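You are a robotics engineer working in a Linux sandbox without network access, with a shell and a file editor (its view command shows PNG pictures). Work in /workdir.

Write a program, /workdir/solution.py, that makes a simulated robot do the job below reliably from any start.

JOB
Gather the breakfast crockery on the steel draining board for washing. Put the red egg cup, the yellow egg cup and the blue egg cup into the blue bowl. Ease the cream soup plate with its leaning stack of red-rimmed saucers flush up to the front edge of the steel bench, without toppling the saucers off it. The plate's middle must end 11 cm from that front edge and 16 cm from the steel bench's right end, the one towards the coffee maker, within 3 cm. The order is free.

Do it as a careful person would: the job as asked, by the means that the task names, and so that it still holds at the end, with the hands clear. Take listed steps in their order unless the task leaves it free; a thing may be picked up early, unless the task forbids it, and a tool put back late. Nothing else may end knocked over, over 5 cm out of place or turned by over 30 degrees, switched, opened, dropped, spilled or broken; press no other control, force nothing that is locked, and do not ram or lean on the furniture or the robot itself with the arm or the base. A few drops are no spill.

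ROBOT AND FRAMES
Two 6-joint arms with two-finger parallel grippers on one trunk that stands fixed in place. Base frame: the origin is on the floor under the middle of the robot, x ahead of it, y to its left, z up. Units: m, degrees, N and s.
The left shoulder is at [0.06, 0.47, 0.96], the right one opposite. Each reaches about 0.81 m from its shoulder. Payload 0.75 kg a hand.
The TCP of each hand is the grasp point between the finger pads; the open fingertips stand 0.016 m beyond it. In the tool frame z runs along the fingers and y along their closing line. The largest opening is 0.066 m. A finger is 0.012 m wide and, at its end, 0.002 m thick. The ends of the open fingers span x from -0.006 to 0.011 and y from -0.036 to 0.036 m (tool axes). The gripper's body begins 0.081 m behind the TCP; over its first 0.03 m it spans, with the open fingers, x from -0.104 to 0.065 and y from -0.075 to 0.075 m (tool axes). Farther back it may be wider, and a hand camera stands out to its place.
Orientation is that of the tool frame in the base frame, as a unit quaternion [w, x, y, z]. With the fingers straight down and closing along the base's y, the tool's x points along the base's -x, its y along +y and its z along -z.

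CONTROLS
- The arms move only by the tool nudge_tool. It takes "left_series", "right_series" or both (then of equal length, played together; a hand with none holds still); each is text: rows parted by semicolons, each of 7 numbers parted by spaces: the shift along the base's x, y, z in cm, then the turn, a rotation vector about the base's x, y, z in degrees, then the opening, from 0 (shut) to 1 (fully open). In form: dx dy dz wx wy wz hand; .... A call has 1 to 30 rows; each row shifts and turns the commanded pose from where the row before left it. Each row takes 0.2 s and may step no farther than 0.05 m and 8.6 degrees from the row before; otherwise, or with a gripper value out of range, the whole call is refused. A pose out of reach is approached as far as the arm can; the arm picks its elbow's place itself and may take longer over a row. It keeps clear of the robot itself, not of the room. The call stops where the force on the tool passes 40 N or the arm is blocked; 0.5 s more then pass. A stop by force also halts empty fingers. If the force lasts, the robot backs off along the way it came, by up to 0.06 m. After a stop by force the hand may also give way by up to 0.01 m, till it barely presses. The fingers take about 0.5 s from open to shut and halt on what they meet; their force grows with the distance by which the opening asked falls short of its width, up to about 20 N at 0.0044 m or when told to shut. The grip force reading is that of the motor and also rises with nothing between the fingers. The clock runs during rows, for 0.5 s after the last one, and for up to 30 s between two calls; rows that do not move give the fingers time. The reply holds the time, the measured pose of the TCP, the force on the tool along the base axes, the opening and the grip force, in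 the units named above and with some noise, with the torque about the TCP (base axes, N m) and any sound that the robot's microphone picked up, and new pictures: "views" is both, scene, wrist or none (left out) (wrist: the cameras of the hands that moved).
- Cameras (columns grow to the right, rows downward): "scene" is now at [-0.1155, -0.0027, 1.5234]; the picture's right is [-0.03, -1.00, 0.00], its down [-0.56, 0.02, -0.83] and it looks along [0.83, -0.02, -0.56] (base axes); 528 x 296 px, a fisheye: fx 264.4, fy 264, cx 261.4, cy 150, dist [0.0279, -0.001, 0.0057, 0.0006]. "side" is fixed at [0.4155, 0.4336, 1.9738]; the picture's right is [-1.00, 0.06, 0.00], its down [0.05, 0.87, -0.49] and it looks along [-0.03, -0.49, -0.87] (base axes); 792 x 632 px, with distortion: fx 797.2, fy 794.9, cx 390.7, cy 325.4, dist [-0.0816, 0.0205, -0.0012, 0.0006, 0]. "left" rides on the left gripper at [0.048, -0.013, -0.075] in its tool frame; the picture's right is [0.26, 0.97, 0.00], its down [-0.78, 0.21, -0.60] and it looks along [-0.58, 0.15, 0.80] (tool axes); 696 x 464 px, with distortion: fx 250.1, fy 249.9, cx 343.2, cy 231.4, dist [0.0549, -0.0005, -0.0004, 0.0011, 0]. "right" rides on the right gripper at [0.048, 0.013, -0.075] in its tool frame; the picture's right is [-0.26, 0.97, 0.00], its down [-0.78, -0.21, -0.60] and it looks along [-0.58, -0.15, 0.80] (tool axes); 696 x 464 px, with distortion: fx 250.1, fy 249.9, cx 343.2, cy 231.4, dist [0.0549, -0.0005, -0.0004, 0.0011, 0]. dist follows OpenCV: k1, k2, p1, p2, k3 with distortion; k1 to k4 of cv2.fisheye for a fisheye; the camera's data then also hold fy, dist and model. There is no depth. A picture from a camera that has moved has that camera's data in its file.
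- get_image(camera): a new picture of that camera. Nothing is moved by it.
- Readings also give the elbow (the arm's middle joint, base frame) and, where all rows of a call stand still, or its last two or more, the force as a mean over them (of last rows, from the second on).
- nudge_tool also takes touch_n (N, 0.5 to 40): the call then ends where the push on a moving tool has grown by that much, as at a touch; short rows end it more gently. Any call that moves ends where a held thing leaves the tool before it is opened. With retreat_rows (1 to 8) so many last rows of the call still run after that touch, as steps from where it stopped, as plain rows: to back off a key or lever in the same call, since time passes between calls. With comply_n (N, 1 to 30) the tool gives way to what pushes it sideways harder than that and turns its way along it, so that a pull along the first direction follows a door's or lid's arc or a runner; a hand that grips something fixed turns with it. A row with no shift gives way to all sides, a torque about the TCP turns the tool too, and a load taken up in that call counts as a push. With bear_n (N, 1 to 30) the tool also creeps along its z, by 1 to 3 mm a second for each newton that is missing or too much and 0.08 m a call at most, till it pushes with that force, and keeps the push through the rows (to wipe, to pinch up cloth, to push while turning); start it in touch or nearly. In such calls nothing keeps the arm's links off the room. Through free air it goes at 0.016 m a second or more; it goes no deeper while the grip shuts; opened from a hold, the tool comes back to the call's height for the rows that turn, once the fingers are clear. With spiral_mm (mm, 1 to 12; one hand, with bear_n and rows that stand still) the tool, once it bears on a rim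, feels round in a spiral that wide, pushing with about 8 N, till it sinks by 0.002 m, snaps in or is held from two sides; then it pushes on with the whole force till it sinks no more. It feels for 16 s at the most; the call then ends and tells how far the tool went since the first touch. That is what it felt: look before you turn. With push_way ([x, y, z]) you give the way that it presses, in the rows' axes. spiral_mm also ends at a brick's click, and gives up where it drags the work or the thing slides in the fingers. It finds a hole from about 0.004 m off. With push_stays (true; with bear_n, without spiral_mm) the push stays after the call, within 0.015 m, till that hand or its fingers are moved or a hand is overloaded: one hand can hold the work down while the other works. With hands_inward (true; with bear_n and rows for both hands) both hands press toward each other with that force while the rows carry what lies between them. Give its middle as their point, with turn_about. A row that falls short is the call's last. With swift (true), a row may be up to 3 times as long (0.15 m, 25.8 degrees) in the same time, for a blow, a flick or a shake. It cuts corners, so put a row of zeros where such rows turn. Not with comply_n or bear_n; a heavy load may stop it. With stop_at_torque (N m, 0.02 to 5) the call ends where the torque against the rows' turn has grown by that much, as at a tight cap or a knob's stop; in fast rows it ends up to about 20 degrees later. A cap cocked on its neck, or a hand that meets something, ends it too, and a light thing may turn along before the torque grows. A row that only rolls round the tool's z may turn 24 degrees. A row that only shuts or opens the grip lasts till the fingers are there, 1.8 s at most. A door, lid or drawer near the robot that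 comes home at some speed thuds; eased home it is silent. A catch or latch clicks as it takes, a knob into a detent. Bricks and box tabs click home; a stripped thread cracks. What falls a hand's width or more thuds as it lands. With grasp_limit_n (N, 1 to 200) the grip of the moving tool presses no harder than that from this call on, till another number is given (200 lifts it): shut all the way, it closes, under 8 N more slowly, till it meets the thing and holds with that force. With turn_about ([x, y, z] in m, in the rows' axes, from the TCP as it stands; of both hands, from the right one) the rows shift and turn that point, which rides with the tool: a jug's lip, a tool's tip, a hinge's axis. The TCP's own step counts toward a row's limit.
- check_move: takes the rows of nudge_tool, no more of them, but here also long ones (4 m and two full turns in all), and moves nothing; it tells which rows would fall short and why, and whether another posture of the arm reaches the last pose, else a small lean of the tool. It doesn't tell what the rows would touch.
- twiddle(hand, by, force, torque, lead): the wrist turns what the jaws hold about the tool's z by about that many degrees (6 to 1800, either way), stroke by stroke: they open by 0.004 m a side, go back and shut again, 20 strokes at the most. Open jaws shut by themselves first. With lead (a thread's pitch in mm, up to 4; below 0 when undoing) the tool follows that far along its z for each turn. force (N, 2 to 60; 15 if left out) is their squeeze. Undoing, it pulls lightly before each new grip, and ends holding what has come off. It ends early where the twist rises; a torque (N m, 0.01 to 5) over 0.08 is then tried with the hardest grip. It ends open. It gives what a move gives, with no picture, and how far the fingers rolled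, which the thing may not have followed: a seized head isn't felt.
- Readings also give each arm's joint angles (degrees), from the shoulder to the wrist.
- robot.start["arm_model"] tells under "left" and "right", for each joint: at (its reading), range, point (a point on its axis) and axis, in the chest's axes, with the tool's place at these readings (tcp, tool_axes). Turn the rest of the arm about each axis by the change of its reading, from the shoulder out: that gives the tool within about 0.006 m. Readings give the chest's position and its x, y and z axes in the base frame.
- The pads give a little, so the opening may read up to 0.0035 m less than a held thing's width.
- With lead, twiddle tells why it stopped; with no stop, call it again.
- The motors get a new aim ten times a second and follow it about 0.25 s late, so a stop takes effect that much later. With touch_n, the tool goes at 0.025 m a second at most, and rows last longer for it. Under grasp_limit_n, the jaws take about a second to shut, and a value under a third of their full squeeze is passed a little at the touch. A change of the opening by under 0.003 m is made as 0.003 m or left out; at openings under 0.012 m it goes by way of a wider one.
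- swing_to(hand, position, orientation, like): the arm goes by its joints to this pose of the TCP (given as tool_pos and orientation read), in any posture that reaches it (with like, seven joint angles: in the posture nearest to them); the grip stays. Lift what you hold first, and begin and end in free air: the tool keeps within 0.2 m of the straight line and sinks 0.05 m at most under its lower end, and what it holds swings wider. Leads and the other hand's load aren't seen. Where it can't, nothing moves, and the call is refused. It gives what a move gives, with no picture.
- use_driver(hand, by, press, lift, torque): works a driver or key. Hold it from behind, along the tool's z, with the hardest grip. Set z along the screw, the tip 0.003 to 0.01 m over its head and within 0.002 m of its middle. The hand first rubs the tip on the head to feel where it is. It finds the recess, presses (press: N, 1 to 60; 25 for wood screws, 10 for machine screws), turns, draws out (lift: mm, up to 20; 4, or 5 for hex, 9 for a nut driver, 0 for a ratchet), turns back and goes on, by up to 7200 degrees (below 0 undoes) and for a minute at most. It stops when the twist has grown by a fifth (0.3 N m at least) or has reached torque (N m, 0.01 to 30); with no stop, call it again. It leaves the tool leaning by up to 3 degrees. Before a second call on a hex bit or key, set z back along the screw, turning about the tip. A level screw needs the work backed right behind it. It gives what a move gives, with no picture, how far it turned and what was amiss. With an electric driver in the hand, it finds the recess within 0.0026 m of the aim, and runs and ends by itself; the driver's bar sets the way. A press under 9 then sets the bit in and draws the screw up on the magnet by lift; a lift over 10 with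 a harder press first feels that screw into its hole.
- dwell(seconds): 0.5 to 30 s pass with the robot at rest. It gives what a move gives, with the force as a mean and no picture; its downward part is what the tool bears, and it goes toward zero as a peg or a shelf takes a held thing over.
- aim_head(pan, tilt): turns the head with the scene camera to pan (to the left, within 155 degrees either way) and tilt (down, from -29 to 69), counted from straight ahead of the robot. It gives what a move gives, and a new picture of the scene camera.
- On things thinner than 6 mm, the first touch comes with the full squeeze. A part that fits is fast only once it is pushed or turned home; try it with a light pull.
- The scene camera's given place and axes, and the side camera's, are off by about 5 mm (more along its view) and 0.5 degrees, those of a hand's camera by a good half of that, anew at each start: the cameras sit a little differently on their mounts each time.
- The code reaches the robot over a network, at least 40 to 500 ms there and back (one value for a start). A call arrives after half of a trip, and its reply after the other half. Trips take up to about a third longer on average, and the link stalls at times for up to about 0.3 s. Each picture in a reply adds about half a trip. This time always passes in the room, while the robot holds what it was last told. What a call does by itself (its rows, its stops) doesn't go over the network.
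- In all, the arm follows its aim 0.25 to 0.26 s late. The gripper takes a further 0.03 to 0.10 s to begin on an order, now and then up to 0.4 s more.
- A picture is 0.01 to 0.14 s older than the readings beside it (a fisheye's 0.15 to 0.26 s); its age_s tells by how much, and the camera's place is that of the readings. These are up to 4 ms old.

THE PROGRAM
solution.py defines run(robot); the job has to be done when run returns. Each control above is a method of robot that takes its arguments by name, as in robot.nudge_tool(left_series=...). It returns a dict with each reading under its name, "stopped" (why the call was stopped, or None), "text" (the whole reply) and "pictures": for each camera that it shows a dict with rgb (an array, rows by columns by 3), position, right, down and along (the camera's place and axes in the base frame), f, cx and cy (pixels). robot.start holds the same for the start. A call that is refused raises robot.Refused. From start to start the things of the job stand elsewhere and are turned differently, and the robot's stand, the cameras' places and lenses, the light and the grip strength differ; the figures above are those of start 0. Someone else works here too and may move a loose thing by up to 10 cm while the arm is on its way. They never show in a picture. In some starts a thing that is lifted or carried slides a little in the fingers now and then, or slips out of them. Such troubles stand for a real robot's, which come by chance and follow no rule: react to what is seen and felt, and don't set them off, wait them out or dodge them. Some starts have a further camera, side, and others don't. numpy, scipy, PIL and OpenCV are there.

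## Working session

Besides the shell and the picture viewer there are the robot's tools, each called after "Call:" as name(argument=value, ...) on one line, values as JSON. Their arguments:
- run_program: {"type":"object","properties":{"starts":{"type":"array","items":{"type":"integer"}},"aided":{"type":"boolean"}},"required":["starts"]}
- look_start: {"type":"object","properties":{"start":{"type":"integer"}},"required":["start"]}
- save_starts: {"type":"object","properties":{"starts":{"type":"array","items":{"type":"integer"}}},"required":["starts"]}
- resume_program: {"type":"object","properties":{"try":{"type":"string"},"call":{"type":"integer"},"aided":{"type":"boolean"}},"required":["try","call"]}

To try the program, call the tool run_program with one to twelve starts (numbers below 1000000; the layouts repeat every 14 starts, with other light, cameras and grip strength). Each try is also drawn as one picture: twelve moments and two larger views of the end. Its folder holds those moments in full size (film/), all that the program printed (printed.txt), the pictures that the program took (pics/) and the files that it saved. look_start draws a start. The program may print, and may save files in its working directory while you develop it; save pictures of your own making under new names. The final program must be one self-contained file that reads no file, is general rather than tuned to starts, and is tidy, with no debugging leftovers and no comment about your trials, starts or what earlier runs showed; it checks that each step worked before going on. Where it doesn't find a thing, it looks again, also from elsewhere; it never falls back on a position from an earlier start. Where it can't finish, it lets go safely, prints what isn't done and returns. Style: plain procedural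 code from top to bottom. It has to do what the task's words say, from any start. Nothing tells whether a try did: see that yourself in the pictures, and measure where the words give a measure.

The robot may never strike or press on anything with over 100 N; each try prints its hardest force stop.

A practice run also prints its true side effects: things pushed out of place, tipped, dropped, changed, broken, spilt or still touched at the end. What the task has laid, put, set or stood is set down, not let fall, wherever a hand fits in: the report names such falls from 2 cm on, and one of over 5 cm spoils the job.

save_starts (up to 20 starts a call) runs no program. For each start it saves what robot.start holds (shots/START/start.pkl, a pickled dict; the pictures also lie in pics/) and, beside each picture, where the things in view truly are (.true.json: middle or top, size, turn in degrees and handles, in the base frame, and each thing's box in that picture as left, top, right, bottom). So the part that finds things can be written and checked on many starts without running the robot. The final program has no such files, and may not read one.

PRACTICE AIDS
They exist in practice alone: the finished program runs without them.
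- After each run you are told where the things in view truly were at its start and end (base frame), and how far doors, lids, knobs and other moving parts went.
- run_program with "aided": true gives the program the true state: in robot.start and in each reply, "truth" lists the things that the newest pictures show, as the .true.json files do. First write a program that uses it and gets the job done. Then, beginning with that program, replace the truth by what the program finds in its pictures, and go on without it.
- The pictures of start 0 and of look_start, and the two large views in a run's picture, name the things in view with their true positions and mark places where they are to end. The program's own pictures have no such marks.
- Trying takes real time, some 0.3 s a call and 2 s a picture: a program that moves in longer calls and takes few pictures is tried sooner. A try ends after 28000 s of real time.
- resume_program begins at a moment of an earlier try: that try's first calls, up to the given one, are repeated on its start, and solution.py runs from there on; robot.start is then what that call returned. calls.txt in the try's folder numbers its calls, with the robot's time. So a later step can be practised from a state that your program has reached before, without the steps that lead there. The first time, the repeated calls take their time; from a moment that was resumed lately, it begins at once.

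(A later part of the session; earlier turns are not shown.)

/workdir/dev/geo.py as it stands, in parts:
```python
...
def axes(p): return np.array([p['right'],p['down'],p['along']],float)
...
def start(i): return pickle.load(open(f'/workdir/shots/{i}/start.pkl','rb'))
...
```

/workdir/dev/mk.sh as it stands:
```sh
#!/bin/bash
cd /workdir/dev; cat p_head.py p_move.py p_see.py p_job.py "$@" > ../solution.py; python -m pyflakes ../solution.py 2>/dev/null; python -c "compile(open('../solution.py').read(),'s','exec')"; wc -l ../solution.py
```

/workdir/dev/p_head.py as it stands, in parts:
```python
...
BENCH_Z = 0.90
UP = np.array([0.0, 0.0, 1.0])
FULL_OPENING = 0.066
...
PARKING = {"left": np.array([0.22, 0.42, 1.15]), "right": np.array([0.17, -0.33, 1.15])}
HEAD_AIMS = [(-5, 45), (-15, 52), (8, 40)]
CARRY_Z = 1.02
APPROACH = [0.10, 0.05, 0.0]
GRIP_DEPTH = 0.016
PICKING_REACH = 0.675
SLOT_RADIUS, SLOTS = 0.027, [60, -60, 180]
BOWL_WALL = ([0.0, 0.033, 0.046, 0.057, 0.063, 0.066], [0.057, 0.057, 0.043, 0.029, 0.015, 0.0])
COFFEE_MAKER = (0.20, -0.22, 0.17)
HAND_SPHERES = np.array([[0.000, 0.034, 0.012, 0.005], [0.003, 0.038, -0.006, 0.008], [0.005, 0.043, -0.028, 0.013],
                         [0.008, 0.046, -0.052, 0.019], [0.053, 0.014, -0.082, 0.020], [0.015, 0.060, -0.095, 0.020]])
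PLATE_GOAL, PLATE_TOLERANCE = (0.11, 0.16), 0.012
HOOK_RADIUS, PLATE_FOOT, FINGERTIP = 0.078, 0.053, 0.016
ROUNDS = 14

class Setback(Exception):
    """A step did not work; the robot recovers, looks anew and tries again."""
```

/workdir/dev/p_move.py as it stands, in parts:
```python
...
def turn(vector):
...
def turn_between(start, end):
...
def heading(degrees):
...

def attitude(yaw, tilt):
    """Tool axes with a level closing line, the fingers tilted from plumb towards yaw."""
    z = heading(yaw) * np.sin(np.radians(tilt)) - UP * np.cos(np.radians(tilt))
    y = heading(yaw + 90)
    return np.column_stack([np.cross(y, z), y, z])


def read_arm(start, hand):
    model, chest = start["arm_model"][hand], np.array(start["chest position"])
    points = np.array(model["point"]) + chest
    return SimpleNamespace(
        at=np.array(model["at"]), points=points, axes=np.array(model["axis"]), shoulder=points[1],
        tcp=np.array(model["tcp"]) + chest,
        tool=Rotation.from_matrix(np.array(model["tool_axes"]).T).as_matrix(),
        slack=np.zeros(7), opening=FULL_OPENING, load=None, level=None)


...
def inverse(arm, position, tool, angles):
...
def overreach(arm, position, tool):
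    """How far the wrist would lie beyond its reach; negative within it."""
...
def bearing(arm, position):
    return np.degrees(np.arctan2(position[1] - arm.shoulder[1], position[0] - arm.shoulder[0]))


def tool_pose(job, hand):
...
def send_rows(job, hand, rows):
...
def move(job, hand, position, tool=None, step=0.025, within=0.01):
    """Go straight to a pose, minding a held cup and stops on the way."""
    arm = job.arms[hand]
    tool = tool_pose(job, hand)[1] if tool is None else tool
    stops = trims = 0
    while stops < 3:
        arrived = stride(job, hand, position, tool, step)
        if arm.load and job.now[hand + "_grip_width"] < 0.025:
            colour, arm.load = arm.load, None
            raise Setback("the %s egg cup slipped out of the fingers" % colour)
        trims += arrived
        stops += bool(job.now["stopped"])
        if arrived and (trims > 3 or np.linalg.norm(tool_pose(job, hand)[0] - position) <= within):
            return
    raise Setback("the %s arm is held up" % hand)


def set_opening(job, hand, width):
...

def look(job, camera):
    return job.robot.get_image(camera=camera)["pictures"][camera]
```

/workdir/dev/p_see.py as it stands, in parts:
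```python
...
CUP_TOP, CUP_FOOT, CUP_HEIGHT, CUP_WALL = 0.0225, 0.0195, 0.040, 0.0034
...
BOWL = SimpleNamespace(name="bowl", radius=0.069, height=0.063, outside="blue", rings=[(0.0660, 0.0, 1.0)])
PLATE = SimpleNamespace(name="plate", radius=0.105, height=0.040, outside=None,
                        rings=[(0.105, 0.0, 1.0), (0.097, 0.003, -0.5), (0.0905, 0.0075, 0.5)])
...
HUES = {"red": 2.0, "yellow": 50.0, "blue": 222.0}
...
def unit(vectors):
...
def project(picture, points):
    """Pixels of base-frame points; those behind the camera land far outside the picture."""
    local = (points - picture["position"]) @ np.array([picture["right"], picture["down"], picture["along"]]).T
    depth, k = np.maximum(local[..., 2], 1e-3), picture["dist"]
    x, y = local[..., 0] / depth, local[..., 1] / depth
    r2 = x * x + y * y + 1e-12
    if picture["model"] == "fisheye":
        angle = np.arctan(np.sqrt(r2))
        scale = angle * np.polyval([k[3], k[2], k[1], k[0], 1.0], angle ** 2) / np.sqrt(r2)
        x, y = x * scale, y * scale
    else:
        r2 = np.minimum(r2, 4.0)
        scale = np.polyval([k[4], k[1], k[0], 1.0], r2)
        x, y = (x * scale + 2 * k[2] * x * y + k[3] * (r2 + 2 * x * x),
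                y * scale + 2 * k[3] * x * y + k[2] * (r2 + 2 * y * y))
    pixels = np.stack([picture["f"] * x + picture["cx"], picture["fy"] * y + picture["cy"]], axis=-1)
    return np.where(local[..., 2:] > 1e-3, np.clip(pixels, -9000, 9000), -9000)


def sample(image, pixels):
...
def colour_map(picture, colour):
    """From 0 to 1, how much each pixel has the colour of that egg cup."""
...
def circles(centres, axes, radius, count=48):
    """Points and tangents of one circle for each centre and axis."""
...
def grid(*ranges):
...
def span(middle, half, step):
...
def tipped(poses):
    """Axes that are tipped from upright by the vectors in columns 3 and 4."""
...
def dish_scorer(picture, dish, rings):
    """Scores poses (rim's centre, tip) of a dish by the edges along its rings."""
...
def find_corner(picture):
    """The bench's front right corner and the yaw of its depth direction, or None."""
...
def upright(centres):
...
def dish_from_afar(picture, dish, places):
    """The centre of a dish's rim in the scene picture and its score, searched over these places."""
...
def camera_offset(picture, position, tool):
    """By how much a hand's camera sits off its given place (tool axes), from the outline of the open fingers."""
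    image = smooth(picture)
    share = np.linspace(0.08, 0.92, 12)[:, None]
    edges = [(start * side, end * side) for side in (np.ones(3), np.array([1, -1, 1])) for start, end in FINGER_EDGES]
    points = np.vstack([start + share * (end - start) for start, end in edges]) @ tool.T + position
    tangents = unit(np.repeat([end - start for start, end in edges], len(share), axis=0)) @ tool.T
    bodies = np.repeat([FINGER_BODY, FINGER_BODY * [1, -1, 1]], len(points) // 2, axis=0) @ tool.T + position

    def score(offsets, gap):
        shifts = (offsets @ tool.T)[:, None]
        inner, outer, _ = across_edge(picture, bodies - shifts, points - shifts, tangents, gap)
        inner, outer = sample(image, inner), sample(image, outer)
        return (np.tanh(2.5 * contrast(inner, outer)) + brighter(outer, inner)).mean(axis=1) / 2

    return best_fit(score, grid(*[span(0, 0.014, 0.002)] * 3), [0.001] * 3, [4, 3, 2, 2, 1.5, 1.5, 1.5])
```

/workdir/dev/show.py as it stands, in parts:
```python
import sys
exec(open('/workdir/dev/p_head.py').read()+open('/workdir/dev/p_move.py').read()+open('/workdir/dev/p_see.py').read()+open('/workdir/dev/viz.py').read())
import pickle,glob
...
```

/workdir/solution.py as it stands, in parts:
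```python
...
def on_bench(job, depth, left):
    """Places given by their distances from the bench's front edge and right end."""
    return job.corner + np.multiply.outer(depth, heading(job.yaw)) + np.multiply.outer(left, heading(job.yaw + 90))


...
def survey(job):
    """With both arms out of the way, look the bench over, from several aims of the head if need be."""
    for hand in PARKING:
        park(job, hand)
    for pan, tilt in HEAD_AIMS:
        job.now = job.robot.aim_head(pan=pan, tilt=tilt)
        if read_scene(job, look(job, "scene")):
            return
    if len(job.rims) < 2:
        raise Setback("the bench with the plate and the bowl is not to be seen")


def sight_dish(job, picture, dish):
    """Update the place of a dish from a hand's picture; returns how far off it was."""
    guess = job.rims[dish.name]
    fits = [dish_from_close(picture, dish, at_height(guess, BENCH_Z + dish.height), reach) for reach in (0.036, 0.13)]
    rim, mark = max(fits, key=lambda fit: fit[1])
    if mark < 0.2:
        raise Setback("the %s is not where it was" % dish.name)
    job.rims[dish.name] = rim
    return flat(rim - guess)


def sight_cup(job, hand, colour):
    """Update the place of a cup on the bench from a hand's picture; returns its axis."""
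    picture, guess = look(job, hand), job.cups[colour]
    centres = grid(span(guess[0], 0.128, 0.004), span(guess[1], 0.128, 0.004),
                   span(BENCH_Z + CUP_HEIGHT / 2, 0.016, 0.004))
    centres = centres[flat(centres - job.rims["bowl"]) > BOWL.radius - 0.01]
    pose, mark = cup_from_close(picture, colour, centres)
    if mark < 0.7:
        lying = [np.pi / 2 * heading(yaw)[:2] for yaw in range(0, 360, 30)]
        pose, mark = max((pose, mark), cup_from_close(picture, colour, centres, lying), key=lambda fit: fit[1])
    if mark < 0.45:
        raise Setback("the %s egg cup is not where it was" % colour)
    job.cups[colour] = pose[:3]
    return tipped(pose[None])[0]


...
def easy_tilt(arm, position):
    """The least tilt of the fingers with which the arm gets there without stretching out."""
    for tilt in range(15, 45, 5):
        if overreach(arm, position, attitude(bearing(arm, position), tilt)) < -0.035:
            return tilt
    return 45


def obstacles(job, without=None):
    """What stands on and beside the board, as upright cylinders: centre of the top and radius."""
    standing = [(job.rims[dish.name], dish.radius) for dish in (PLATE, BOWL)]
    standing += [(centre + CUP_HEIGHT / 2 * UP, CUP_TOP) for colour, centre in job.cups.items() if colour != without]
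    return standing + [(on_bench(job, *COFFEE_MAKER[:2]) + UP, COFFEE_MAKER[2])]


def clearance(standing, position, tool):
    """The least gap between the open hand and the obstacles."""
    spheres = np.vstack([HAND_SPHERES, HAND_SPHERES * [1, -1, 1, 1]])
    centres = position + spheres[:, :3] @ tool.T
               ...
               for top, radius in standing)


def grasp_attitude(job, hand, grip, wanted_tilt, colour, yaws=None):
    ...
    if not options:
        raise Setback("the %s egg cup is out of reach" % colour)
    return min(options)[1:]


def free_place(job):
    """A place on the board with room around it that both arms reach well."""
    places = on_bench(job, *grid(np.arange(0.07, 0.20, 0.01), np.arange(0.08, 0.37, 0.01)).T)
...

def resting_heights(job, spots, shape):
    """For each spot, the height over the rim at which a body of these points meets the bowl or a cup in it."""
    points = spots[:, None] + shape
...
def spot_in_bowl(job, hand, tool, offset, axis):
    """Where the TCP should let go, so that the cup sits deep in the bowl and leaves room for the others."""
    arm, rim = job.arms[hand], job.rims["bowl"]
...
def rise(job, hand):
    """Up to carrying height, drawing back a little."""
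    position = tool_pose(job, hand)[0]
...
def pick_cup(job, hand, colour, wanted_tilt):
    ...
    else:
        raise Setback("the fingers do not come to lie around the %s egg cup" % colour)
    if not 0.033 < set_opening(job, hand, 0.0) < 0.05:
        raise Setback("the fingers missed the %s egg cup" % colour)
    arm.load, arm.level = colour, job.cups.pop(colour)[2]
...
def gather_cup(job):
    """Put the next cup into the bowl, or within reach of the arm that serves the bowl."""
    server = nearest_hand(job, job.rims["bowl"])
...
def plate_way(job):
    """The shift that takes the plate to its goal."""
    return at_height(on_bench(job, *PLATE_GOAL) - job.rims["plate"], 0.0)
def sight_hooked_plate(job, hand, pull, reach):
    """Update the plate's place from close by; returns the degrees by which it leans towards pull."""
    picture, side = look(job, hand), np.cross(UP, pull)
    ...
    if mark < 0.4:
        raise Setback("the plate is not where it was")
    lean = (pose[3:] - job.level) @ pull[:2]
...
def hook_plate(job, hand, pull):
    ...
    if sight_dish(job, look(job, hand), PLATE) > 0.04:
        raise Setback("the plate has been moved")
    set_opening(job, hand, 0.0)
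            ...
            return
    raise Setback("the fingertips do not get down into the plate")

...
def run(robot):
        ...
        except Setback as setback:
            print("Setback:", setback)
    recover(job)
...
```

View /workdir/m_a.png

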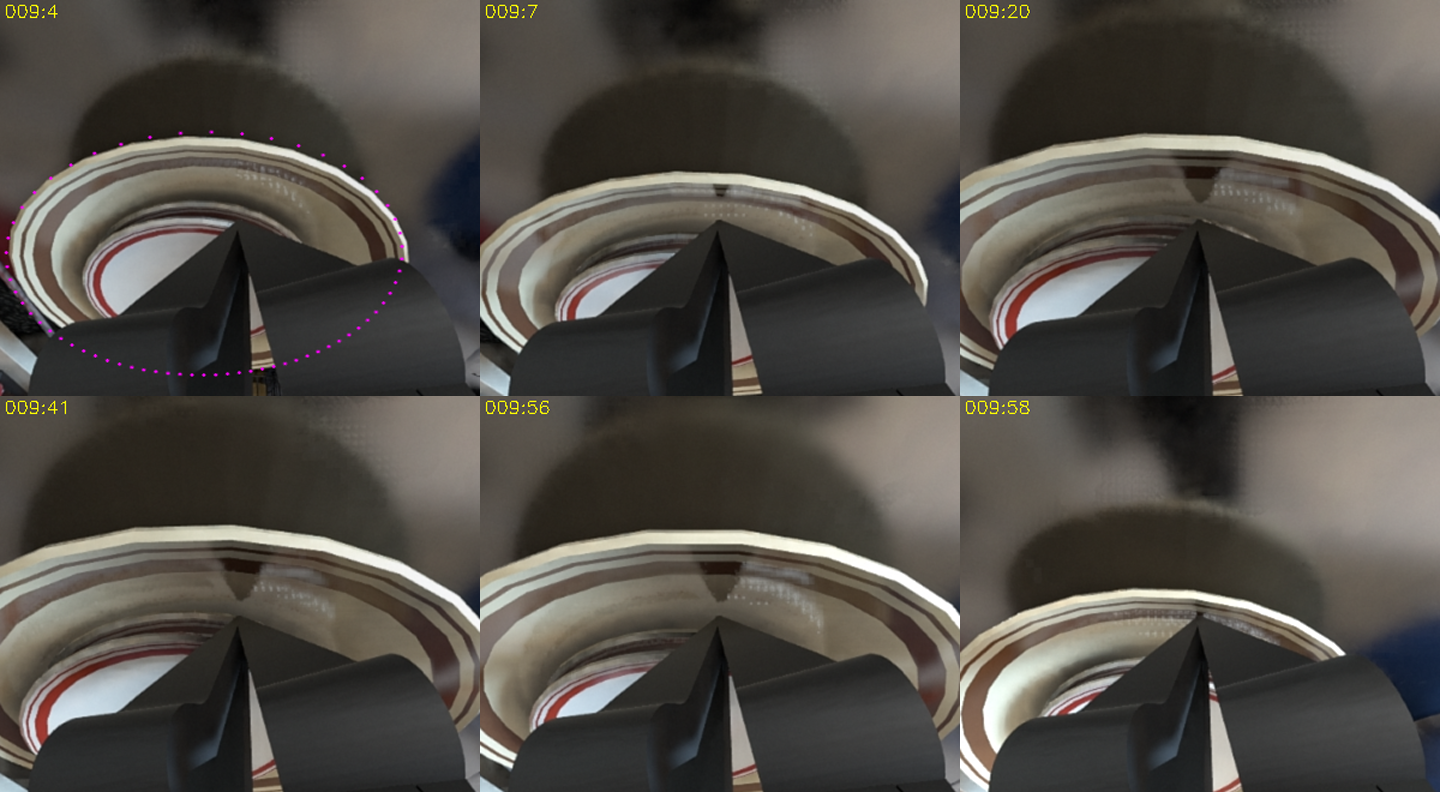

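```bash
cd /workdir/dev; python - <<'E'
import geo,numpy as np
S=geo.start(0)
for h in ('left','right'): print(S['arm_model'][h]['range'])
print([k for k in S.keys()])
E
cp -r /workdir/dev /workdir/dev_bak1
python - <<'E'
s=open('/workdir/dev/p_move.py').read()
s=s[:s.index('def look(job, camera)')].rstrip()+'\n'
s=s.replace('''def read_arm(start, hand):
    model, chest''','''def read_arm(start, hand):
    model, chest''').replace('''slack=np.zeros(7), opening=FULL_OPENING, load=None, level=None)''','''slack=np.zeros(7), opening=FULL_OPENING, load=None,
        backdrops=[start["pictures"][hand]["rgb"]], camera_offset=np.zeros(3))''')
s=s.replace('''            colour, arm.load = arm.load, None
''','''            colour, arm.load = arm.load.colour, None
''')
s=s.replace('''def attitude(yaw, tilt):''','''def yaw_of(vector):
    return np.degrees(np.arctan2(vector[1], vector[0]))


def attitude(yaw, tilt):''').replace('''    return np.degrees(np.arctan2(position[1] - arm.shoulder[1], position[0] - arm.shoulder[0]))''','''    return yaw_of(position - arm.shoulder)''')
open('/workdir/dev/p_move.py','w').write(s)
E
cat > p_job.py <<'E'


# ---------------------------------------------------------------- finding things

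def flat(vectors):
    return np.linalg.norm(vectors[..., :2], axis=-1)


def at_height(point, z):
    return np.array([point[0], point[1], z])


def on_bench(job, depth, left):
    """Places given by their distances from the bench's front edge and right end."""
    return job.corner + np.multiply.outer(depth, heading(job.yaw)) + np.multiply.outer(left, heading(job.yaw + 90))


def take_picture(job, camera):
    return job.robot.get_image(camera=camera)["pictures"][camera]


def look(job, hand):
    """A picture of a hand's camera with its place corrected; the first ones with open fingers calibrate it."""
    arm, picture = job.arms[hand], take_picture(job, hand)
    position, tool = tool_pose(job, hand)
    if len(arm.backdrops) < 6 and job.now[hand + "_grip_width"] > 0.065 and position[2] > BENCH_Z + 0.07:
        arm.backdrops.append(picture["rgb"])
        arm.camera_offset = camera_offset(dict(picture, rgb=np.max(arm.backdrops, axis=0)), position, tool)
    return dict(picture, position=picture["position"] + tool @ arm.camera_offset)


def missing_cups(job):
    return [colour for colour in HUES if colour not in job.cups and colour not in job.gathered]


def read_scene(job, picture):
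    """Note where the bench's corner, the plate, the bowl and the cups are. False if a dish or the bench is not seen."""
    found = find_corner(picture)
    if found is None:
        return False
    job.corner, job.yaw = found
    places = on_bench(job, *grid(np.arange(0.015, 0.44, 0.006), np.arange(0.015, 0.50, 0.006)).T)
    for dish in (PLATE, BOWL):
        rim, mark = dish_from_afar(picture, dish, places)
        if mark < 0.25:
            return False
        job.rims[dish.name] = rim
        places = places[flat(places - rim) > dish.radius + 0.008]
    job.cups = {}
    for colour in HUES:
        vacant = np.any([flat(places - place) < 0.03 for place in job.vacant[colour]] + [flat(places) < 0], axis=0)
        centre, mark = cup_from_afar(picture, colour, places[~vacant])
        if mark > (0.55 if colour in job.gathered else 0.3):
            job.cups[colour] = centre
            job.gathered.discard(colour)
    return True


def survey(job):
    """With both arms out of the way, look the bench over, from several aims of the head if need be."""
    for hand in PARKING:
        park(job, hand)
    seen = False
    for pan, tilt in HEAD_AIMS:
        job.now = job.robot.aim_head(pan=pan, tilt=tilt)
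        seen = read_scene(job, take_picture(job, "scene")) or seen
        if seen and not missing_cups(job):
            break
    if not seen:
        raise Setback("the bench with the plate and the bowl is not to be seen")


def sight_dish(job, picture, dish):
    """Update the place of a dish from a hand's picture; returns how far off it was."""
    guess = job.rims[dish.name]
    fits = [dish_from_close(picture, dish, at_height(guess, BENCH_Z + dish.height), reach) for reach in (0.036, 0.13)]
    rim, mark = max(fits, key=lambda fit: fit[1])
    if mark < 0.2:
        raise Setback("the %s is not where it was" % dish.name)
    job.rims[dish.name] = rim
    return flat(rim - guess)


def sight_cup(job, picture, colour, guess, reach):
    """Update the place of a cup, standing or lying, within reach of the guess. Returns its axis, or None."""
    centres = grid(span(guess[0], reach, 0.004), span(guess[1], reach, 0.004), BENCH_Z + np.arange(0.004, 0.06, 0.004))
    on_plate = flat(centres - job.rims["plate"]) < PLATE.radius - 0.01
    centres = centres[np.where(on_plate, centres[:, 2] > BENCH_Z + 0.026, centres[:, 2] < BENCH_Z + 0.038)]
    centres = centres[flat(centres - job.rims["bowl"]) > BOWL.radius - 0.01]
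    pose, mark = cup_from_close(picture, colour, centres)
    if mark < 0.7:
        lying = [np.pi / 2 * heading(yaw)[:2] for yaw in range(0, 360, 30)]
        pose, mark = max((pose, mark), cup_from_close(picture, colour, centres, lying), key=lambda fit: fit[1])
    if mark < 0.45 or flat(pose[:3] - job.rims["bowl"]) < BOWL.radius - 0.02:
        return None
    job.cups[colour] = pose[:3]
    return tipped(pose[None])[0]


def sight_load(job, hand, picture):
    """Update how the held cup sits in the fingers."""
    load = job.arms[hand].load
    position, tool = tool_pose(job, hand)
    centres = position + tool @ load.centre + grid(*[span(0, 0.016, 0.004)] * 3)
    axis = tool @ load.axis
    tips = np.arccos(np.clip(axis[2], -1, 1)) * unit(axis[:2]) + grid(*[span(0, 0.3, 0.3)] * 2)
    pose, mark = cup_from_close(picture, load.colour, centres, tips)
    if mark > 0.35:
        load.centre, load.axis = (pose[:3] - position) @ tool, tipped(pose[None])[0] @ tool


def sight_filling(job, picture, colours):
    """Note which of these cups are in the bowl, and how they stand: centres from the rim's centre, and axes."""
    rim = job.rims["bowl"]
    offsets = grid(span(0, 0.052, 0.004), span(0, 0.052, 0.004), span(0.004, 0.028, 0.004))
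    job.filling = []
    for colour in colours:
        pose, mark = cup_from_close(picture, colour, rim + offsets[flat(offsets) < 0.052], scorer=mouth_scorer)
        axis = tipped(pose[None])[0]
        centre = pose[:3] - CUP_HEIGHT / 2 * axis - rim
        if mark > 0.5 and flat(centre) < 0.055:
            job.filling.append((centre, axis))
            job.gathered.add(colour)
        elif shows_in_bowl(picture, colour, rim):
            job.gathered.add(colour)


def sight_hooked_plate(job, hand, pull, reach):
    """Update the plate's place from close by; returns the degrees by which it leans towards pull."""
    picture, side = look(job, hand), np.cross(UP, pull)
    pivot = PLATE_FOOT * pull - PLATE.height * UP
    shifts = grid(span(0, reach, 0.003), span(0, reach, 0.003), [0.0])
    seeds = [upright(job.rims["plate"] + pivot - turn(lean * side) @ pivot + shifts) + [0, 0, 0, *lean * pull[:2]]
             for lean in np.radians(np.arange(-6, 24, 3))]
    pose, mark = best_fit(dish_scorer(picture, PLATE, PLATE.rings), np.vstack(seeds),
                          [0.0015, 0.0015, 0.001, 0.015, 0.015], [5, 4, 3, 3, 2, 2, 2])
    if mark < 0.35:
        raise Setback("the plate is not where it was")
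    job.rims["plate"] = pose[:3]
    return np.degrees(pose[3:] @ pull[:2])


# ---------------------------------------------------------------- planning

def nearest_hand(job, point):
    return min(job.arms, key=lambda hand: flat(point - job.arms[hand].shoulder))


def easy_tilt(arm, position):
    """The least tilt of the fingers with which the arm gets there without stretching out."""
    for tilt in range(15, 45, 5):
        if overreach(arm, position, attitude(bearing(arm, position), tilt)) < -0.035:
            return tilt
    return 45


def obstacles(job, without=None):
    """What stands on and beside the board, as upright cylinders: centre of the top and radius."""
    standing = [(job.rims[dish.name], dish.radius) for dish in (PLATE, BOWL)]
    standing += [(centre + CUP_HEIGHT / 2 * UP, CUP_TOP) for colour, centre in job.cups.items() if colour != without]
    return standing + [(on_bench(job, *COFFEE_MAKER[:2]) + UP, COFFEE_MAKER[2])]


def clearance(standing, position, tool):
    """The least gap between the open hand and the obstacles."""
    spheres = np.vstack([HAND_SPHERES, HAND_SPHERES * [1, -1, 1, 1]])
    centres = position + spheres[:, :3] @ tool.T
    return min((np.maximum(flat(centres - top) - radius, centres[:, 2] - top[2]) - spheres[:, 3]).min()
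               for top, radius in standing)


def grip_point(centre, axis):
    """Where the TCP takes a cup: just under the top of a standing one, near the axis of a lying one."""
    return centre + UP * (GRIP_DEPTH if abs(axis[2]) > 0.7 else 0.006)


def grasp_attitude(job, hand, colour, axis, wanted_tilt):
    """Yaw and tilt for gripping that cup: in reach, clear of other things and near the wanted tilt."""
    arm, standing, options = job.arms[hand], obstacles(job, colour), []
    grip = grip_point(job.cups[colour], axis)
    straight = bearing(arm, grip)
    yaws = span(straight, 60, 10) if abs(axis[2]) > 0.7 else yaw_of(axis) + np.arange(0, 360, 90)
    for yaw in yaws:
        aside = abs((yaw - straight + 180) % 360 - 180)
        for tilt in range(0, 50, 5):
            tool = attitude(yaw, tilt)
            stretch = overreach(arm, grip, tool)
            if stretch < -0.008 and aside < 100:
                lengthwise = abs(axis @ tool[:, 1]) > 0.7
                cost = (abs(tilt - wanted_tilt) / 10 + aside / 30 + 3 * lengthwise + 60 * max(0.0, stretch + 0.035)
                        + 500 * max(0.0, 0.012 - clearance(standing, grip, tool)))
                options.append((cost, yaw, tilt))
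    if not options:
        raise Setback("the %s egg cup is out of reach" % colour)
    return min(options)[1:]


def free_place(job):
    """A place on the board with room around it that both arms reach well."""
    places = on_bench(job, *grid(np.arange(0.07, 0.20, 0.01), np.arange(0.08, 0.37, 0.01)).T)
    room = np.min([flat(places - top) - radius for top, radius in obstacles(job)], axis=0)
    reach = np.max([flat(places - arm.shoulder) for arm in job.arms.values()], axis=0)
    return places[np.argmax(4 * np.minimum(room, 0.08) - reach)]


def resting_heights(job, spots, shape):
    """For each spot, the height over the rim at which a body of these points meets the bowl or a cup in it."""
    points = spots[:, None] + shape
    floor = -np.interp(flat(points), *BOWL_WALL)
    for centre, axis in job.filling:
        for along in (-0.5, 0.0, 0.5):
            middle = centre + along * CUP_HEIGHT * axis
            top = middle[2] + CUP_TOP * flat(axis)
            floor = np.where(flat(points - middle) < CUP_TOP, np.maximum(floor, top), floor)
    return (floor - shape[:, 2]).max(axis=1)


def spot_in_bowl(job, hand, tool):
    """Where the TCP should let go, so that the cup sits deep in the bowl and leaves room for the others."""
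    arm, rim = job.arms[hand], job.rims["bowl"]
    offset, axis = tool @ arm.load.centre, tool @ arm.load.axis
    ends = [(-0.5, CUP_FOOT), (-0.5, CUP_FOOT / 2), (0.5, CUP_TOP)]
    shape = [circles(along * CUP_HEIGHT * axis[None], axis[None], radius, 20)[0][0] for along, radius in ends]
    fingertips = grid([-0.005, 0.005], [-0.028, 0.028], [FINGERTIP]) @ tool.T - offset
    spots = grid(span(0, 0.04, 0.002), span(0, 0.04, 0.002), [0.0])
    spots = spots[flat(spots) < 0.04]
    spots[:, 2] = resting_heights(job, spots, np.vstack(shape + [fingertips]))
    wanted = SLOT_RADIUS * heading(bearing(arm, rim) + SLOTS[len(job.gathered)])
    positions = rim + spots - offset
    cost = spots[:, 2] + 1.2 * flat(spots - wanted) + 5 * np.maximum(overreach(arm, positions, tool) + 0.004, 0)
    return positions[np.argmin(cost)]


def plate_way(job):
    """The shift that takes the plate to its goal."""
    return at_height(on_bench(job, *PLATE_GOAL) - job.rims["plate"], 0.0)


def hook_attitude(arm, hook, pull):
    """Fingers with their thin side between wall and saucers, pointing inward as far as the arm's reach allows."""
    outward, inward = bearing(arm, hook), yaw_of(-pull)
    roll = -np.pi / 2 if np.sin(np.radians(outward - inward)) > 0 else np.pi / 2
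    for extra in np.radians(np.arange(0, 50, 5)):
        tool = turn(extra * heading(outward - 90)) @ attitude(inward, HOOK_TILT) @ turn(roll * UP)
        if overreach(arm, hook, tool) < -0.03:
            break
    return tool


# ---------------------------------------------------------------- handling the cups

def rise(job, hand):
    """Up to carrying height, drawing back a little."""
    position = tool_pose(job, hand)[0]
    if position[2] < CARRY_Z - 0.01:
        back = heading(bearing(job.arms[hand], position))
        move(job, hand, position + (CARRY_Z - position[2]) * (UP - 0.3 * back), step=0.015)


def travel(job, hand, position, tool):
    rise(job, hand)
    move(job, hand, position, tool)


def park(job, hand):
    if np.linalg.norm(tool_pose(job, hand)[0] - PARKING[hand]) > 0.03:
        travel(job, hand, PARKING[hand], attitude(bearing(job.arms[hand], PARKING[hand]), 0))


def look_down_on(job, hand, place, height):
    """A picture from the open hand above that place."""
    arm = job.arms[hand]
    yaw, tilt = bearing(arm, place), easy_tilt(arm, place)
    travel(job, hand, at_height(place, height) - 0.002 * tilt * heading(yaw), attitude(yaw, tilt))
    set_opening(job, hand, FULL_OPENING)
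    return look(job, hand)


def inspect_bowl(job, colours):
    picture = look_down_on(job, nearest_hand(job, job.rims["bowl"]), job.rims["bowl"], CARRY_Z + 0.05)
    sight_dish(job, picture, BOWL)
    sight_filling(job, picture, colours)


def search_cups(job):
    """Look for the cups that the head does not see with the hands' cameras: in the bowl, then over the board."""
    inspect_bowl(job, [colour for colour in HUES if colour not in job.cups])
    for depth, left in SEARCH_PLACES:
        place = on_bench(job, depth, left)
        hand = nearest_hand(job, place)
        if missing_cups(job):
            park(job, "left" if hand == "right" else "right")
            picture = look_down_on(job, hand, place, CARRY_Z + 0.08)
            for colour in missing_cups(job):
                sight_cup(job, picture, colour, place, 0.2)
    for hand in PARKING:
        park(job, hand)


def pick_cup(job, hand, colour, wanted_tilt):
    """Close in on a cup in stages, looking at each, then grip it."""
    set_opening(job, hand, FULL_OPENING)
    stage, axis = 0, UP
    for _ in range(12):
        centre = job.cups[colour]
        if stage < 2:
            yaw, tilt = grasp_attitude(job, hand, colour, axis, wanted_tilt)
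        target = grip_point(centre, axis) + APPROACH[stage] * (UP - 0.5 * heading(yaw))
        if stage == 0:
            travel(job, hand, target, attitude(yaw, tilt))
        else:
            move(job, hand, target, attitude(yaw, tilt), step=0.012, within=0.003)
        planned, axis = axis, sight_cup(job, look(job, hand), colour, centre, 0.128)
        if axis is None:
            job.vacant[colour].append(centre)
            raise Setback("the %s egg cup is not where it was" % colour)
        position, tool = tool_pose(job, hand)
        if stage == 2 and np.abs(grip_point(job.cups[colour], axis) - position).max() < 0.004:
            break
        moved = flat(job.cups[colour] - centre) > (0.04 if stage == 0 else 0.015) or abs(planned @ axis) < 0.8
        stage = 0 if moved else min(stage + 1, 2)
    else:
        raise Setback("the fingers do not come to lie around the %s egg cup" % colour)
    if not 0.033 < set_opening(job, hand, 0.0) < 0.05:
        set_opening(job, hand, FULL_OPENING)
        raise Setback("the fingers missed the %s egg cup" % colour)
    centre = job.cups.pop(colour)
    job.arms[hand].load = SimpleNamespace(colour=colour, level=centre[2], tool=tool, axis=axis @ tool,
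                                          centre=(centre - position) @ tool * [1, 0, 1])


def let_go(job, hand):
    job.arms[hand].load = None
    set_opening(job, hand, job.now[hand + "_grip_width"] + 0.012)
    rise(job, hand)


def set_on_bench(job, hand):
    """Set the held cup on a free place of the board, tilted as it was picked up."""
    arm, place = job.arms[hand], free_place(job)
    yaw = bearing(arm, place)
    tool = attitude(yaw, np.degrees(np.arccos(np.clip(-arm.load.tool[2, 2], -1, 1))))
    travel(job, hand, at_height(place, CARRY_Z - 0.01) - 0.02 * heading(yaw), tool)
    sight_load(job, hand, look(job, hand))
    move(job, hand, at_height(place, arm.load.level) - tool @ arm.load.centre, tool, step=0.008, within=0.003)
    let_go(job, hand)


def set_in_bowl(job, hand):
    """Carry the held cup over the bowl, lower it in stages beside the others, let go and see that it is in."""
    arm, colour, stage = job.arms[hand], job.arms[hand].load.colour, 0
    for _ in range(12):
        if stage == 0:
            rim = job.rims["bowl"]
            yaw = bearing(arm, rim)
            tool = attitude(yaw, easy_tilt(arm, rim))
            travel(job, hand, at_height(rim, CARRY_Z + 0.01) - 0.03 * heading(yaw), tool)
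        else:
            target = spot_in_bowl(job, hand, tool)
            above = CARRY_Z - target[2] if stage == 1 else 0.003
            move(job, hand, target + above * (UP - 0.15 * heading(yaw)), tool, step=0.008, within=0.0035)
        picture = look(job, hand)
        stage = 0 if sight_dish(job, picture, BOWL) > 0.025 else stage + 1
        if stage == 3:
            break
        sight_load(job, hand, picture)
    else:
        raise Setback("the bowl does not keep its place")
    let_go(job, hand)
    inspect_bowl(job, sorted(job.gathered) + [colour])


def gather_cup(job):
    """Put the next cup into the bowl, or within reach of the arm that serves the bowl."""
    server = nearest_hand(job, job.rims["bowl"])
    colour = min(job.cups, key=lambda name: flat(job.cups[name] - job.arms[server].shoulder))
    if flat(job.cups[colour] - job.arms[server].shoulder) < PICKING_REACH:
        pick_cup(job, server, colour, easy_tilt(job.arms[server], job.rims["bowl"]))
        set_in_bowl(job, server)
    else:
        helper = nearest_hand(job, job.cups[colour])
        pick_cup(job, helper, colour, 20)
        set_on_bench(job, helper)


# ---------------------------------------------------------------- handling the plate

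def fingertip(job, hand):
    position, tool = tool_pose(job, hand)
    return position + FINGERTIP * tool[:, 2]


def hook_plate(job, hand, way):
    """Lower the shut fingertips between the plate's wall and the saucers. Returns the goal as the hand sees it."""
    pull = unit(way)
    hook = job.rims["plate"] + HOOK_RADIUS * pull
    tool = hook_attitude(job.arms[hand], hook, pull)
    set_opening(job, hand, FULL_OPENING)
    travel(job, hand, at_height(hook, CARRY_Z + 0.01) + 0.02 * pull, tool)
    if sight_dish(job, look(job, hand), PLATE) > 0.04:
        raise Setback("the plate has been moved")
    set_opening(job, hand, 0.0)
    for above in (0.035, 0.012, 0.0):
        hook = job.rims["plate"] + HOOK_RADIUS * pull
        move(job, hand, hook + above * UP - FINGERTIP * tool[:, 2], tool, step=0.005, within=0.005)
        if sight_dish(job, look(job, hand), PLATE) > 0.012:
            raise Setback("the plate has been moved")
    goal = job.rims["plate"] + way
    for _ in range(30):
        if fingertip(job, hand)[2] < goal[2] - HOOK_DEPTH + 0.002:
            return goal
        send_rows(job, hand, [[0, 0, -0.1, 0, 0, 0, 0]] * 2)
    raise Setback("the fingertips do not get down into the plate")


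def slide_plate(job):
    """Draw the plate along the board by its inner wall, in short steps, watching that it follows and stays level."""
    way = plate_way(job)
    hand, pull = nearest_hand(job, job.rims["plate"] + way / 2), unit(way)
    goal = hook_plate(job, hand, way)
    tool, depth, bias = tool_pose(job, hand)[1], goal[2] - HOOK_DEPTH, -0.003
    level = sight_hooked_plate(job, hand, pull, 0.012)
    for count in range(25):
        rest = at_height(goal - job.rims["plate"], 0.0)
        if rest @ pull < 0.004:
            break
        shift = unit(rest + 0.03 * pull) * min(0.008 + 0.004 * count, 0.02, rest @ pull)
        tip = at_height(fingertip(job, hand) + shift, depth + bias)
        move(job, hand, tip - FINGERTIP * tool[:, 2], tool, step=0.004, within=np.inf)
        job.rims["plate"] = job.rims["plate"] + shift
        lean = sight_hooked_plate(job, hand, pull, 0.018) - level
        if lean > 6 or flat(fingertip(job, hand) - job.rims["plate"]) > HOOK_RADIUS + 0.018:
            break
        bias = np.clip(bias + 0.6 * (depth - fingertip(job, hand)[2]), -0.009, 0.004)
    move(job, hand, tool_pose(job, hand)[0] + 0.03 * UP, step=0.006, within=np.inf)


# ---------------------------------------------------------------- the job

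def recover(job):
    """Set down what is held, and lift the hands clear."""
    for hand, arm in job.arms.items():
        if arm.load:
            set_on_bench(job, hand)
        rise(job, hand)


def run(robot):
    job = SimpleNamespace(robot=robot, now=robot.start, arms={hand: read_arm(robot.start, hand) for hand in PARKING},
                          rims={}, cups={}, gathered=set(), filling=[], vacant={colour: [] for colour in HUES})
    searches, plate_placed = 0, False
    for _ in range(ROUNDS):
        try:
            recover(job)
            survey(job)
            plate_placed = flat(plate_way(job)) < PLATE_TOLERANCE
            if missing_cups(job) and searches < SEARCHES:
                searches += 1
                search_cups(job)
            if job.cups:
                gather_cup(job)
            elif not plate_placed:
                slide_plate(job)
            else:
                break
        except Setback as setback:
            print("Setback:", setback)
    recover(job)
    for hand in PARKING:
        park(job, hand)
E
python - <<'E'
s=open('/workdir/dev/p_see.py').read()
s=s.replace('''    return best_fit(score, grid(*[span(0, 0.014, 0.002)] * 3), [0.001] * 3, [4, 3, 2, 2, 1.5, 1.5, 1.5])''','''    return best_fit(score, grid(*[span(0, 0.014, 0.002)] * 3), [0.001] * 3, [4, 3, 2, 2, 1.5, 1.5, 1.5])[0]


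def shows_in_bowl(picture, colour, rim):
    """Whether a patch of that cup's colour is seen through the bowl's mouth."""
    offsets = grid(span(0, 0.056, 0.004), span(0, 0.056, 0.004), [0.0])
    pixels = project(picture, rim + offsets[flat(offsets) < 0.056])
    return np.sort(sample(colour_map(picture, colour), pixels))[-20:].mean() > 0.7
''').replace('\n\n\n\n','\n\n\n')
open('/workdir/dev/p_see.py','w').write(s)
s=open('/workdir/dev/p_head.py').read()
s=s.replace('PLATE_GOAL, PLATE_TOLERANCE = (0.11, 0.16), 0.012','PLATE_GOAL, PLATE_TOLERANCE = (0.11, 0.16), 0.015').replace('HOOK_RADIUS, PLATE_FOOT, FINGERTIP = 0.078, 0.053, 0.016','HOOK_RADIUS, HOOK_DEPTH, HOOK_TILT = 0.068, 0.012, 22\nPLATE_FOOT, FINGERTIP = 0.053, 0.016\nSEARCH_PLACES = [(0.10, 0.33), (0.10, 0.12), (0.26, 0.30), (0.24, 0.16)]').replace('ROUNDS = 14','ROUNDS, SEARCHES = 16, 4')
open('/workdir/dev/p_head.py','w').write(s)
E
cat > hook.py <<'E'


# ---- development hooks
import pickle as _pk
np.set_printoptions(precision=0, suppress=True, linewidth=200)
_LOG = []; _T = {}; _V = open('verbose.txt', 'w')
def _say(*a): print(*a, file=_V, flush=True)
def _r(v): return (np.asarray(v, float) * 1000).round().astype(int)
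def take_picture(job, camera):
    r = job.robot.get_image(camera=camera); p = r['pictures'][camera]
    _T['t'] = r.get('truth') or []; _T['n'] = len(_LOG)
    _LOG.append(dict(cam=camera, pic=p, truth=_T['t'], fits=[], now={k: v for k, v in job.now.items() if k not in ('truth', 'pictures', 'arm_model')}))
    _say('  look', _T['n'], camera, ' '.join('%s%s%s' % (t['name'][:3], _r(t['centre']), '/%d' % t['tilt'] if t.get('tilt') else '') for t in _T['t'] if t['name'] in ('egg cup', 'bowl', 'soup plate', 'saucer') ))
    return p
_look = look
def look(job, hand):
    o = job.arms[hand].camera_offset; p = _look(job, hand); _LOG[-1]['pic'] = p
    if o is not job.arms[hand].camera_offset: _say('    camera', hand, _r(job.arms[hand].camera_offset))
    return p
def _near(name, c):
    ts = [np.array(t['centre']) for t in _T['t'] if t['name'] == name]
    return _r(c - min(ts, key=lambda t: np.linalg.norm(t - c))) if ts else ''
_cfc = cup_from_close
def cup_from_close(picture, colour, centres, tips=((0.0, 0.0),), scorer=cup_scorer):
    x, m = _cfc(picture, colour, centres, tips, scorer); y = x.copy()
    if scorer is not cup_scorer: y[:3] -= 0.02 * tipped(x[None])[0]
    _LOG[-1]['fits'].append(('cup', colour, y, m))
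    _say('    cup' if scorer is cup_scorer else '    mouth', colour, _r(y[:3]), np.degrees(x[3:]), '%.2f' % m, 'err', _near('egg cup', y[:3])); return x, m
_dfc = dish_from_close
def dish_from_close(picture, dish, guess, reach):
    x, m = _dfc(picture, dish, guess, reach)
    if reach > 0.1 and m < _LOG[-1]['fits'][-1][3] + 0.03: return x, m
    _LOG[-1]['fits'].append(('dish', dish.name, x, m))
    _say('    dish', dish.name, _r(x), '%.2f' % m, 'err', _near('bowl' if dish is BOWL else 'soup plate', x - UP * dish.height / 2)); return x, m
_bf = best_fit
def best_fit(*a):
    _T['fit'] = _bf(*a); return _T['fit']
_shp = sight_hooked_plate
def sight_hooked_plate(job, hand, pull, reach):
    lean = _shp(job, hand, pull, reach); d = fingertip(job, hand) - job.rims['plate']; _LOG[-1]['fits'].append(('dish', 'plate', *_T['fit']))
    _say('    hooked lean %.1f' % lean, _r(job.rims['plate']), 'mark %.2f' % _T['fit'][1], 'tip r%.1f z%.1f' % (1000 * flat(d), 1000 * d[2]), _r(fingertip(job, hand))); return lean
_cfa = cup_from_afar
def cup_from_afar(picture, colour, places):
    x, m = _cfa(picture, colour, places); _T[colour] = round(float(m), 2); return x, m
_rs = read_scene
def read_scene(job, picture):
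    ok = _rs(job, picture)
    _say('  scene', ok, _r(job.corner[:2]) if hasattr(job, 'corner') else None, {k: list(map(int, _r(v[:2]))) for k, v in {**job.rims, **job.cups}.items()}, [_T.get(c) for c in HUES], job.gathered, 'way', _r(plate_way(job)[:2]) if ok else ''); return ok
_st = stride
def stride(job, hand, position, tool, step):
    p0 = tool_pose(job, hand)[0]; ok = _st(job, hand, position, tool, step); p, R = tool_pose(job, hand)
    _say('  %s t%.0f to' % (hand[0], job.now['time']), _r(position), 'tilt%.0f' % np.degrees(np.arccos(-tool[2, 2])), 'err', _r(p - position), 'F%.0f' % np.linalg.norm(job.now[hand + '_contact_force']), 'w%.1f' % (1000 * job.now[hand + '_grip_width']), job.now['stopped'] or '', job.now.get('sound') or '')
    if job.now['stopped']: print('STOP', hand, job.now['time'], job.now['stopped'])
    return ok
def _wrap(name):
    f = globals()[name]
    def g(*a, **k):
        _say(name, *[x for x in a[1:] if isinstance(x, (str, int))])
        try: return f(*a, **k)
        except Setback as e: _say('  !!', e); raise
    globals()[name] = g
for _n in ('pick_cup', 'set_in_bowl', 'set_on_bench', 'slide_plate', 'let_go', 'search_cups'): _wrap(_n)
_run = run
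def run(robot):
    try: _run(robot)
    finally: _pk.dump(_LOG, open('log.pkl', 'wb'))
ROUNDS = 10
E
./mk.sh hook.py
cat > t15.py <<'E'
exec(open('p_head.py').read()+open('p_move.py').read()+open('p_see.py').read()+open('p_job.py').read())
import geo
np.set_printoptions(precision=1,suppress=True,linewidth=160)
S=geo.start(0); arm=read_arm(S,'right')
for c in ([.6,-.15],[.45,-.15],[.35,-.1],[.55,-.05],[.4,-.05],[.6,-.2]):
  for py in (180,140,220,90,-90,0):
    pull=heading(py); hook=np.array([*c,.936])+.068*pull; tool=hook_attitude(arm,hook,pull)
    t0=attitude(bearing(arm,hook),20); a=inverse(arm,hook,t0,np.array(S['right_joint angles'])); sw=turn_between(t0,tool)
    for k in range(1,11): a=inverse(arm,hook,turn(sw*k/10)@t0,a)
    print(c,py,a,'z',tool[:,2]*10,'x',tool[:,0]*10,'over %.3f'%overreach(arm,hook,tool))
E
python t15.py
```

```text
[[-175.0, 175.0], [-104.0, 70.0], [0.0, 0.0], [2.0, 178.0], [-175.0, 175.0], [-105.0, 126.0], [-175.0, 175.0]]
[[-175.0, 175.0], [-104.0, 70.0], [0.0, 0.0], [2.0, 178.0], [-175.0, 175.0], [-105.0, 126.0], [-175.0, 175.0]]
['stopped', 'text', 'time', 'left_tool_pos', 'left_orientation', 'left_contact_force', 'left_wrist_torque', 'left_grip_width', 'left_gripper_force', 'left_joint angles', 'left_elbow', 'right_tool_pos', 'right_orientation', 'right_contact_force', 'right_wrist_torque', 'right_grip_width', 'right_gripper_force', 'right_joint angles', 'right_elbow', 'chest position', 'chest axes', 'head pan, tilt', 'pictures', 'arm_model']
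1017 ../solution.py
[0.6, -0.15] 180 [ 38.9  33.5   0.   67.2 -15.4  62.7 -46.1] z [ 3.7 -0.  -9.3] x [ -0. -10.  -0.] over -0.065
[0.6, -0.15] 140 [ 44.3  43.6   0.   51.3 -25.5  69.8   2.9] z [ 4.8 -1.  -8.7] x [-6.2 -7.5 -2.5] over -0.031
[0.6, -0.15] 220 [27.9 28.7  0.  75.4  5.6 54.4 75.5] z [ 2.9  2.4 -9.3] x [-6.4  7.7 -0. ] over -0.087
[0.6, -0.15] 90 [  41.9   50.1    0.    41.6  -24.1   60.7 -304.3] z [ 5.8  0.5 -8.1] x [-8.1  1.4 -5.7] over -0.015
[0.6, -0.15] -90 [17.8 40.2  0.  57.  24.  67.7  9.7] z [ 1.4  4.4 -8.9] x [-9.9  0.1 -1.6] over -0.042
[0.6, -0.15] 0 [ 24.5  66.1   0.    8.   11.1  81.3 -68.4] z [ 2.9  3.5 -8.9] x [ 1.2 -9.4 -3.3] over 0.023
[0.45, -0.15] 180 [ 52.3  13.5   0.   99.4 -21.2  55.2 -27.3] z [ 3.7 -0.  -9.3] x [ -0. -10.  -0.] over -0.165
[0.45, -0.15] 140 [ 55.8  31.    0.   71.6 -22.2  80.5  10. ] z [ 2.9 -2.4 -9.3] x [-6.4 -7.7 -0. ] over -0.076
[0.45, -0.15] 220 [ 39.1   6.2   0.  109.6   0.5  42.2  88.7] z [ 2.9  2.4 -9.3] x [-6.4  7.7 -0. ] over -0.204
[0.45, -0.15] 90 [ 50.5  40.4   0.   53.7 -15.8  83.6  54.6] z [ 2.4 -1.4 -9.6] x [-9.7  0.3 -2.4] over -0.035
[0.45, -0.15] -90 [24.5 17.7  0.  93.1 22.8 61.7 14.8] z [-0.   3.7 -9.3] x [-10.  -0.  -0.] over -0.142
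[0.45, -0.15] 0 [ 30.4  40.    0.   54.1  13.   80.5 -64. ] z [-0.3  2.4 -9.7] x [ 0.4 -9.7 -2.4] over -0.036
[0.35, -0.1] 180 [ 68.3  12.5   0.  100.9 -23.6  60.4 -11. ] z [ 3.7 -0.  -9.3] x [ -0. -10.  -0.] over -0.170
[0.35, -0.1] 140 [ 68.7  30.5   0.   72.4 -20.9  84.8  21.9] z [ 2.9 -2.4 -9.3] x [-6.4 -7.7 -0. ] over -0.078
[0.35, -0.1] 220 [ 57.    1.1   0.  116.2  -9.5  42.  -67.1] z [ 2.9  2.4 -9.3] x [ 6.4 -7.7 -0. ] over -0.231
[0.35, -0.1] 90 [ 60.9  40.4   0.   53.1 -11.6  91.   62.7] z [ 1.4 -1.7 -9.8] x [-9.9  0.2 -1.4] over -0.034
[0.35, -0.1] -90 [ 38.1   7.4   0.  108.1  21.8  52.7  26.5] z [-0.   3.7 -9.3] x [-10.  -0.  -0.] over -0.198
[0.35, -0.1] 0 [ 40.2  39.8   0.   55.   14.9  92.4 -51.5] z [-2.6  1.2 -9.6] x [ 0.1 -9.9 -1.2] over -0.038
[0.55, -0.05] 180 [ 50.4  42.2   0.   51.8 -17.7  72.4 -36.2] z [ 3.7 -0.  -9.3] x [ -0. -10.  -0.] over -0.032
[0.55, -0.05] 140 [ 54.5  43.5   0.   54.7 -31.1  57.7  21.7] z [ 6.   0.9 -7.9] x [-5.5 -6.7 -5. ] over -0.037
[0.55, -0.05] 220 [ 40.8  31.9   0.   70.1  -0.4  56.1 -89.1] z [ 2.9  2.4 -9.3] x [ 6.4 -7.7 -0. ] over -0.072
[0.55, -0.05] 90 [ 50.   62.6   0.   16.6 -18.1  73.9  56.7] z [ 5.2  1.4 -8.4] x [-8.5  1.5 -5. ] over 0.017
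[0.55, -0.05] -90 [29.3 42.9  0.  51.3 20.8 70.8 24.1] z [ 0.6  4.2 -9. ] x [-10.    0.   -0.7] over -0.031
[0.55, -0.05] 0 [ 32.8  62.4   0.   16.6  14.6  75.3 -62. ] z [ 2.2  4.5 -8.7] x [ 1.4 -8.9 -4.3] over 0.029
[0.4, -0.05] 180 [ 64.9  24.2   0.   82.9 -22.   64.9 -17.2] z [ 3.7 -0.  -9.3] x [ -0. -10.  -0.] over -0.109
[0.4, -0.05] 140 [ 66.   42.4   0.   51.5 -21.8  87.8  18.1] z [ 3.3 -1.7 -9.3] x [-6.4 -7.6 -0.9] over -0.031
[0.4, -0.05] 220 [ 54.9  13.    0.  100.2  -7.8  45.8 -70.7] z [ 2.9  2.4 -9.3] x [ 6.4 -7.7 -0. ] over -0.168
[0.4, -0.05] 90 [ 59.7  41.    0.   53.7 -14.5  70.3  66.5] z [ 3.4  1.1 -9.4] x [-9.4  0.8 -3.3] over -0.035
[0.4, -0.05] -90 [39.2 19.5  0.  90.3 20.1 57.6 30.1] z [-0.   3.7 -9.3] x [-10.  -0.  -0.] over -0.133
[0.4, -0.05] 0 [ 40.2  41.    0.   53.7  17.6  73.4 -57.3] z [-0.3  3.6 -9.3] x [ 0.7 -9.3 -3.6] over -0.035
[0.6, -0.2] 180 [ 34.2  27.3   0.   77.8 -14.5  57.3 -49.8] z [ 3.7 -0.  -9.3] x [ -0. -10.  -0.] over -0.093
[0.6, -0.2] 140 [ 40.3  42.7   0.   51.4 -22.9  78.   -5.6] z [ 3.5 -2.  -9.1] x [-6.4 -7.6 -0.8] over -0.031
[0.6, -0.2] 220 [22.5 24.6  0.  82.3  8.2 52.4 68.6] z [ 2.9  2.4 -9.3] x [-6.4  7.7 -0. ] over -0.107
[0.6, -0.2] 90 [ 38.8  41.2   0.   58.7 -28.1  52.9  58. ] z [ 6.1  0.  -8. ] x [-7.9  1.3 -6. ] over -0.045
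[0.6, -0.2] -90 [13.1 40.6  0.  55.3 22.9 75.1  7.9] z [ 0.8  4.  -9.1] x [-10.    0.   -0.8] over -0.038
[0.6, -0.2] 0 [ 21.   59.1   0.   20.9  10.2  76.  -72.9] z [ 3.2  3.1 -9. ] x [ 1.1 -9.5 -2.9] over 0.004
```

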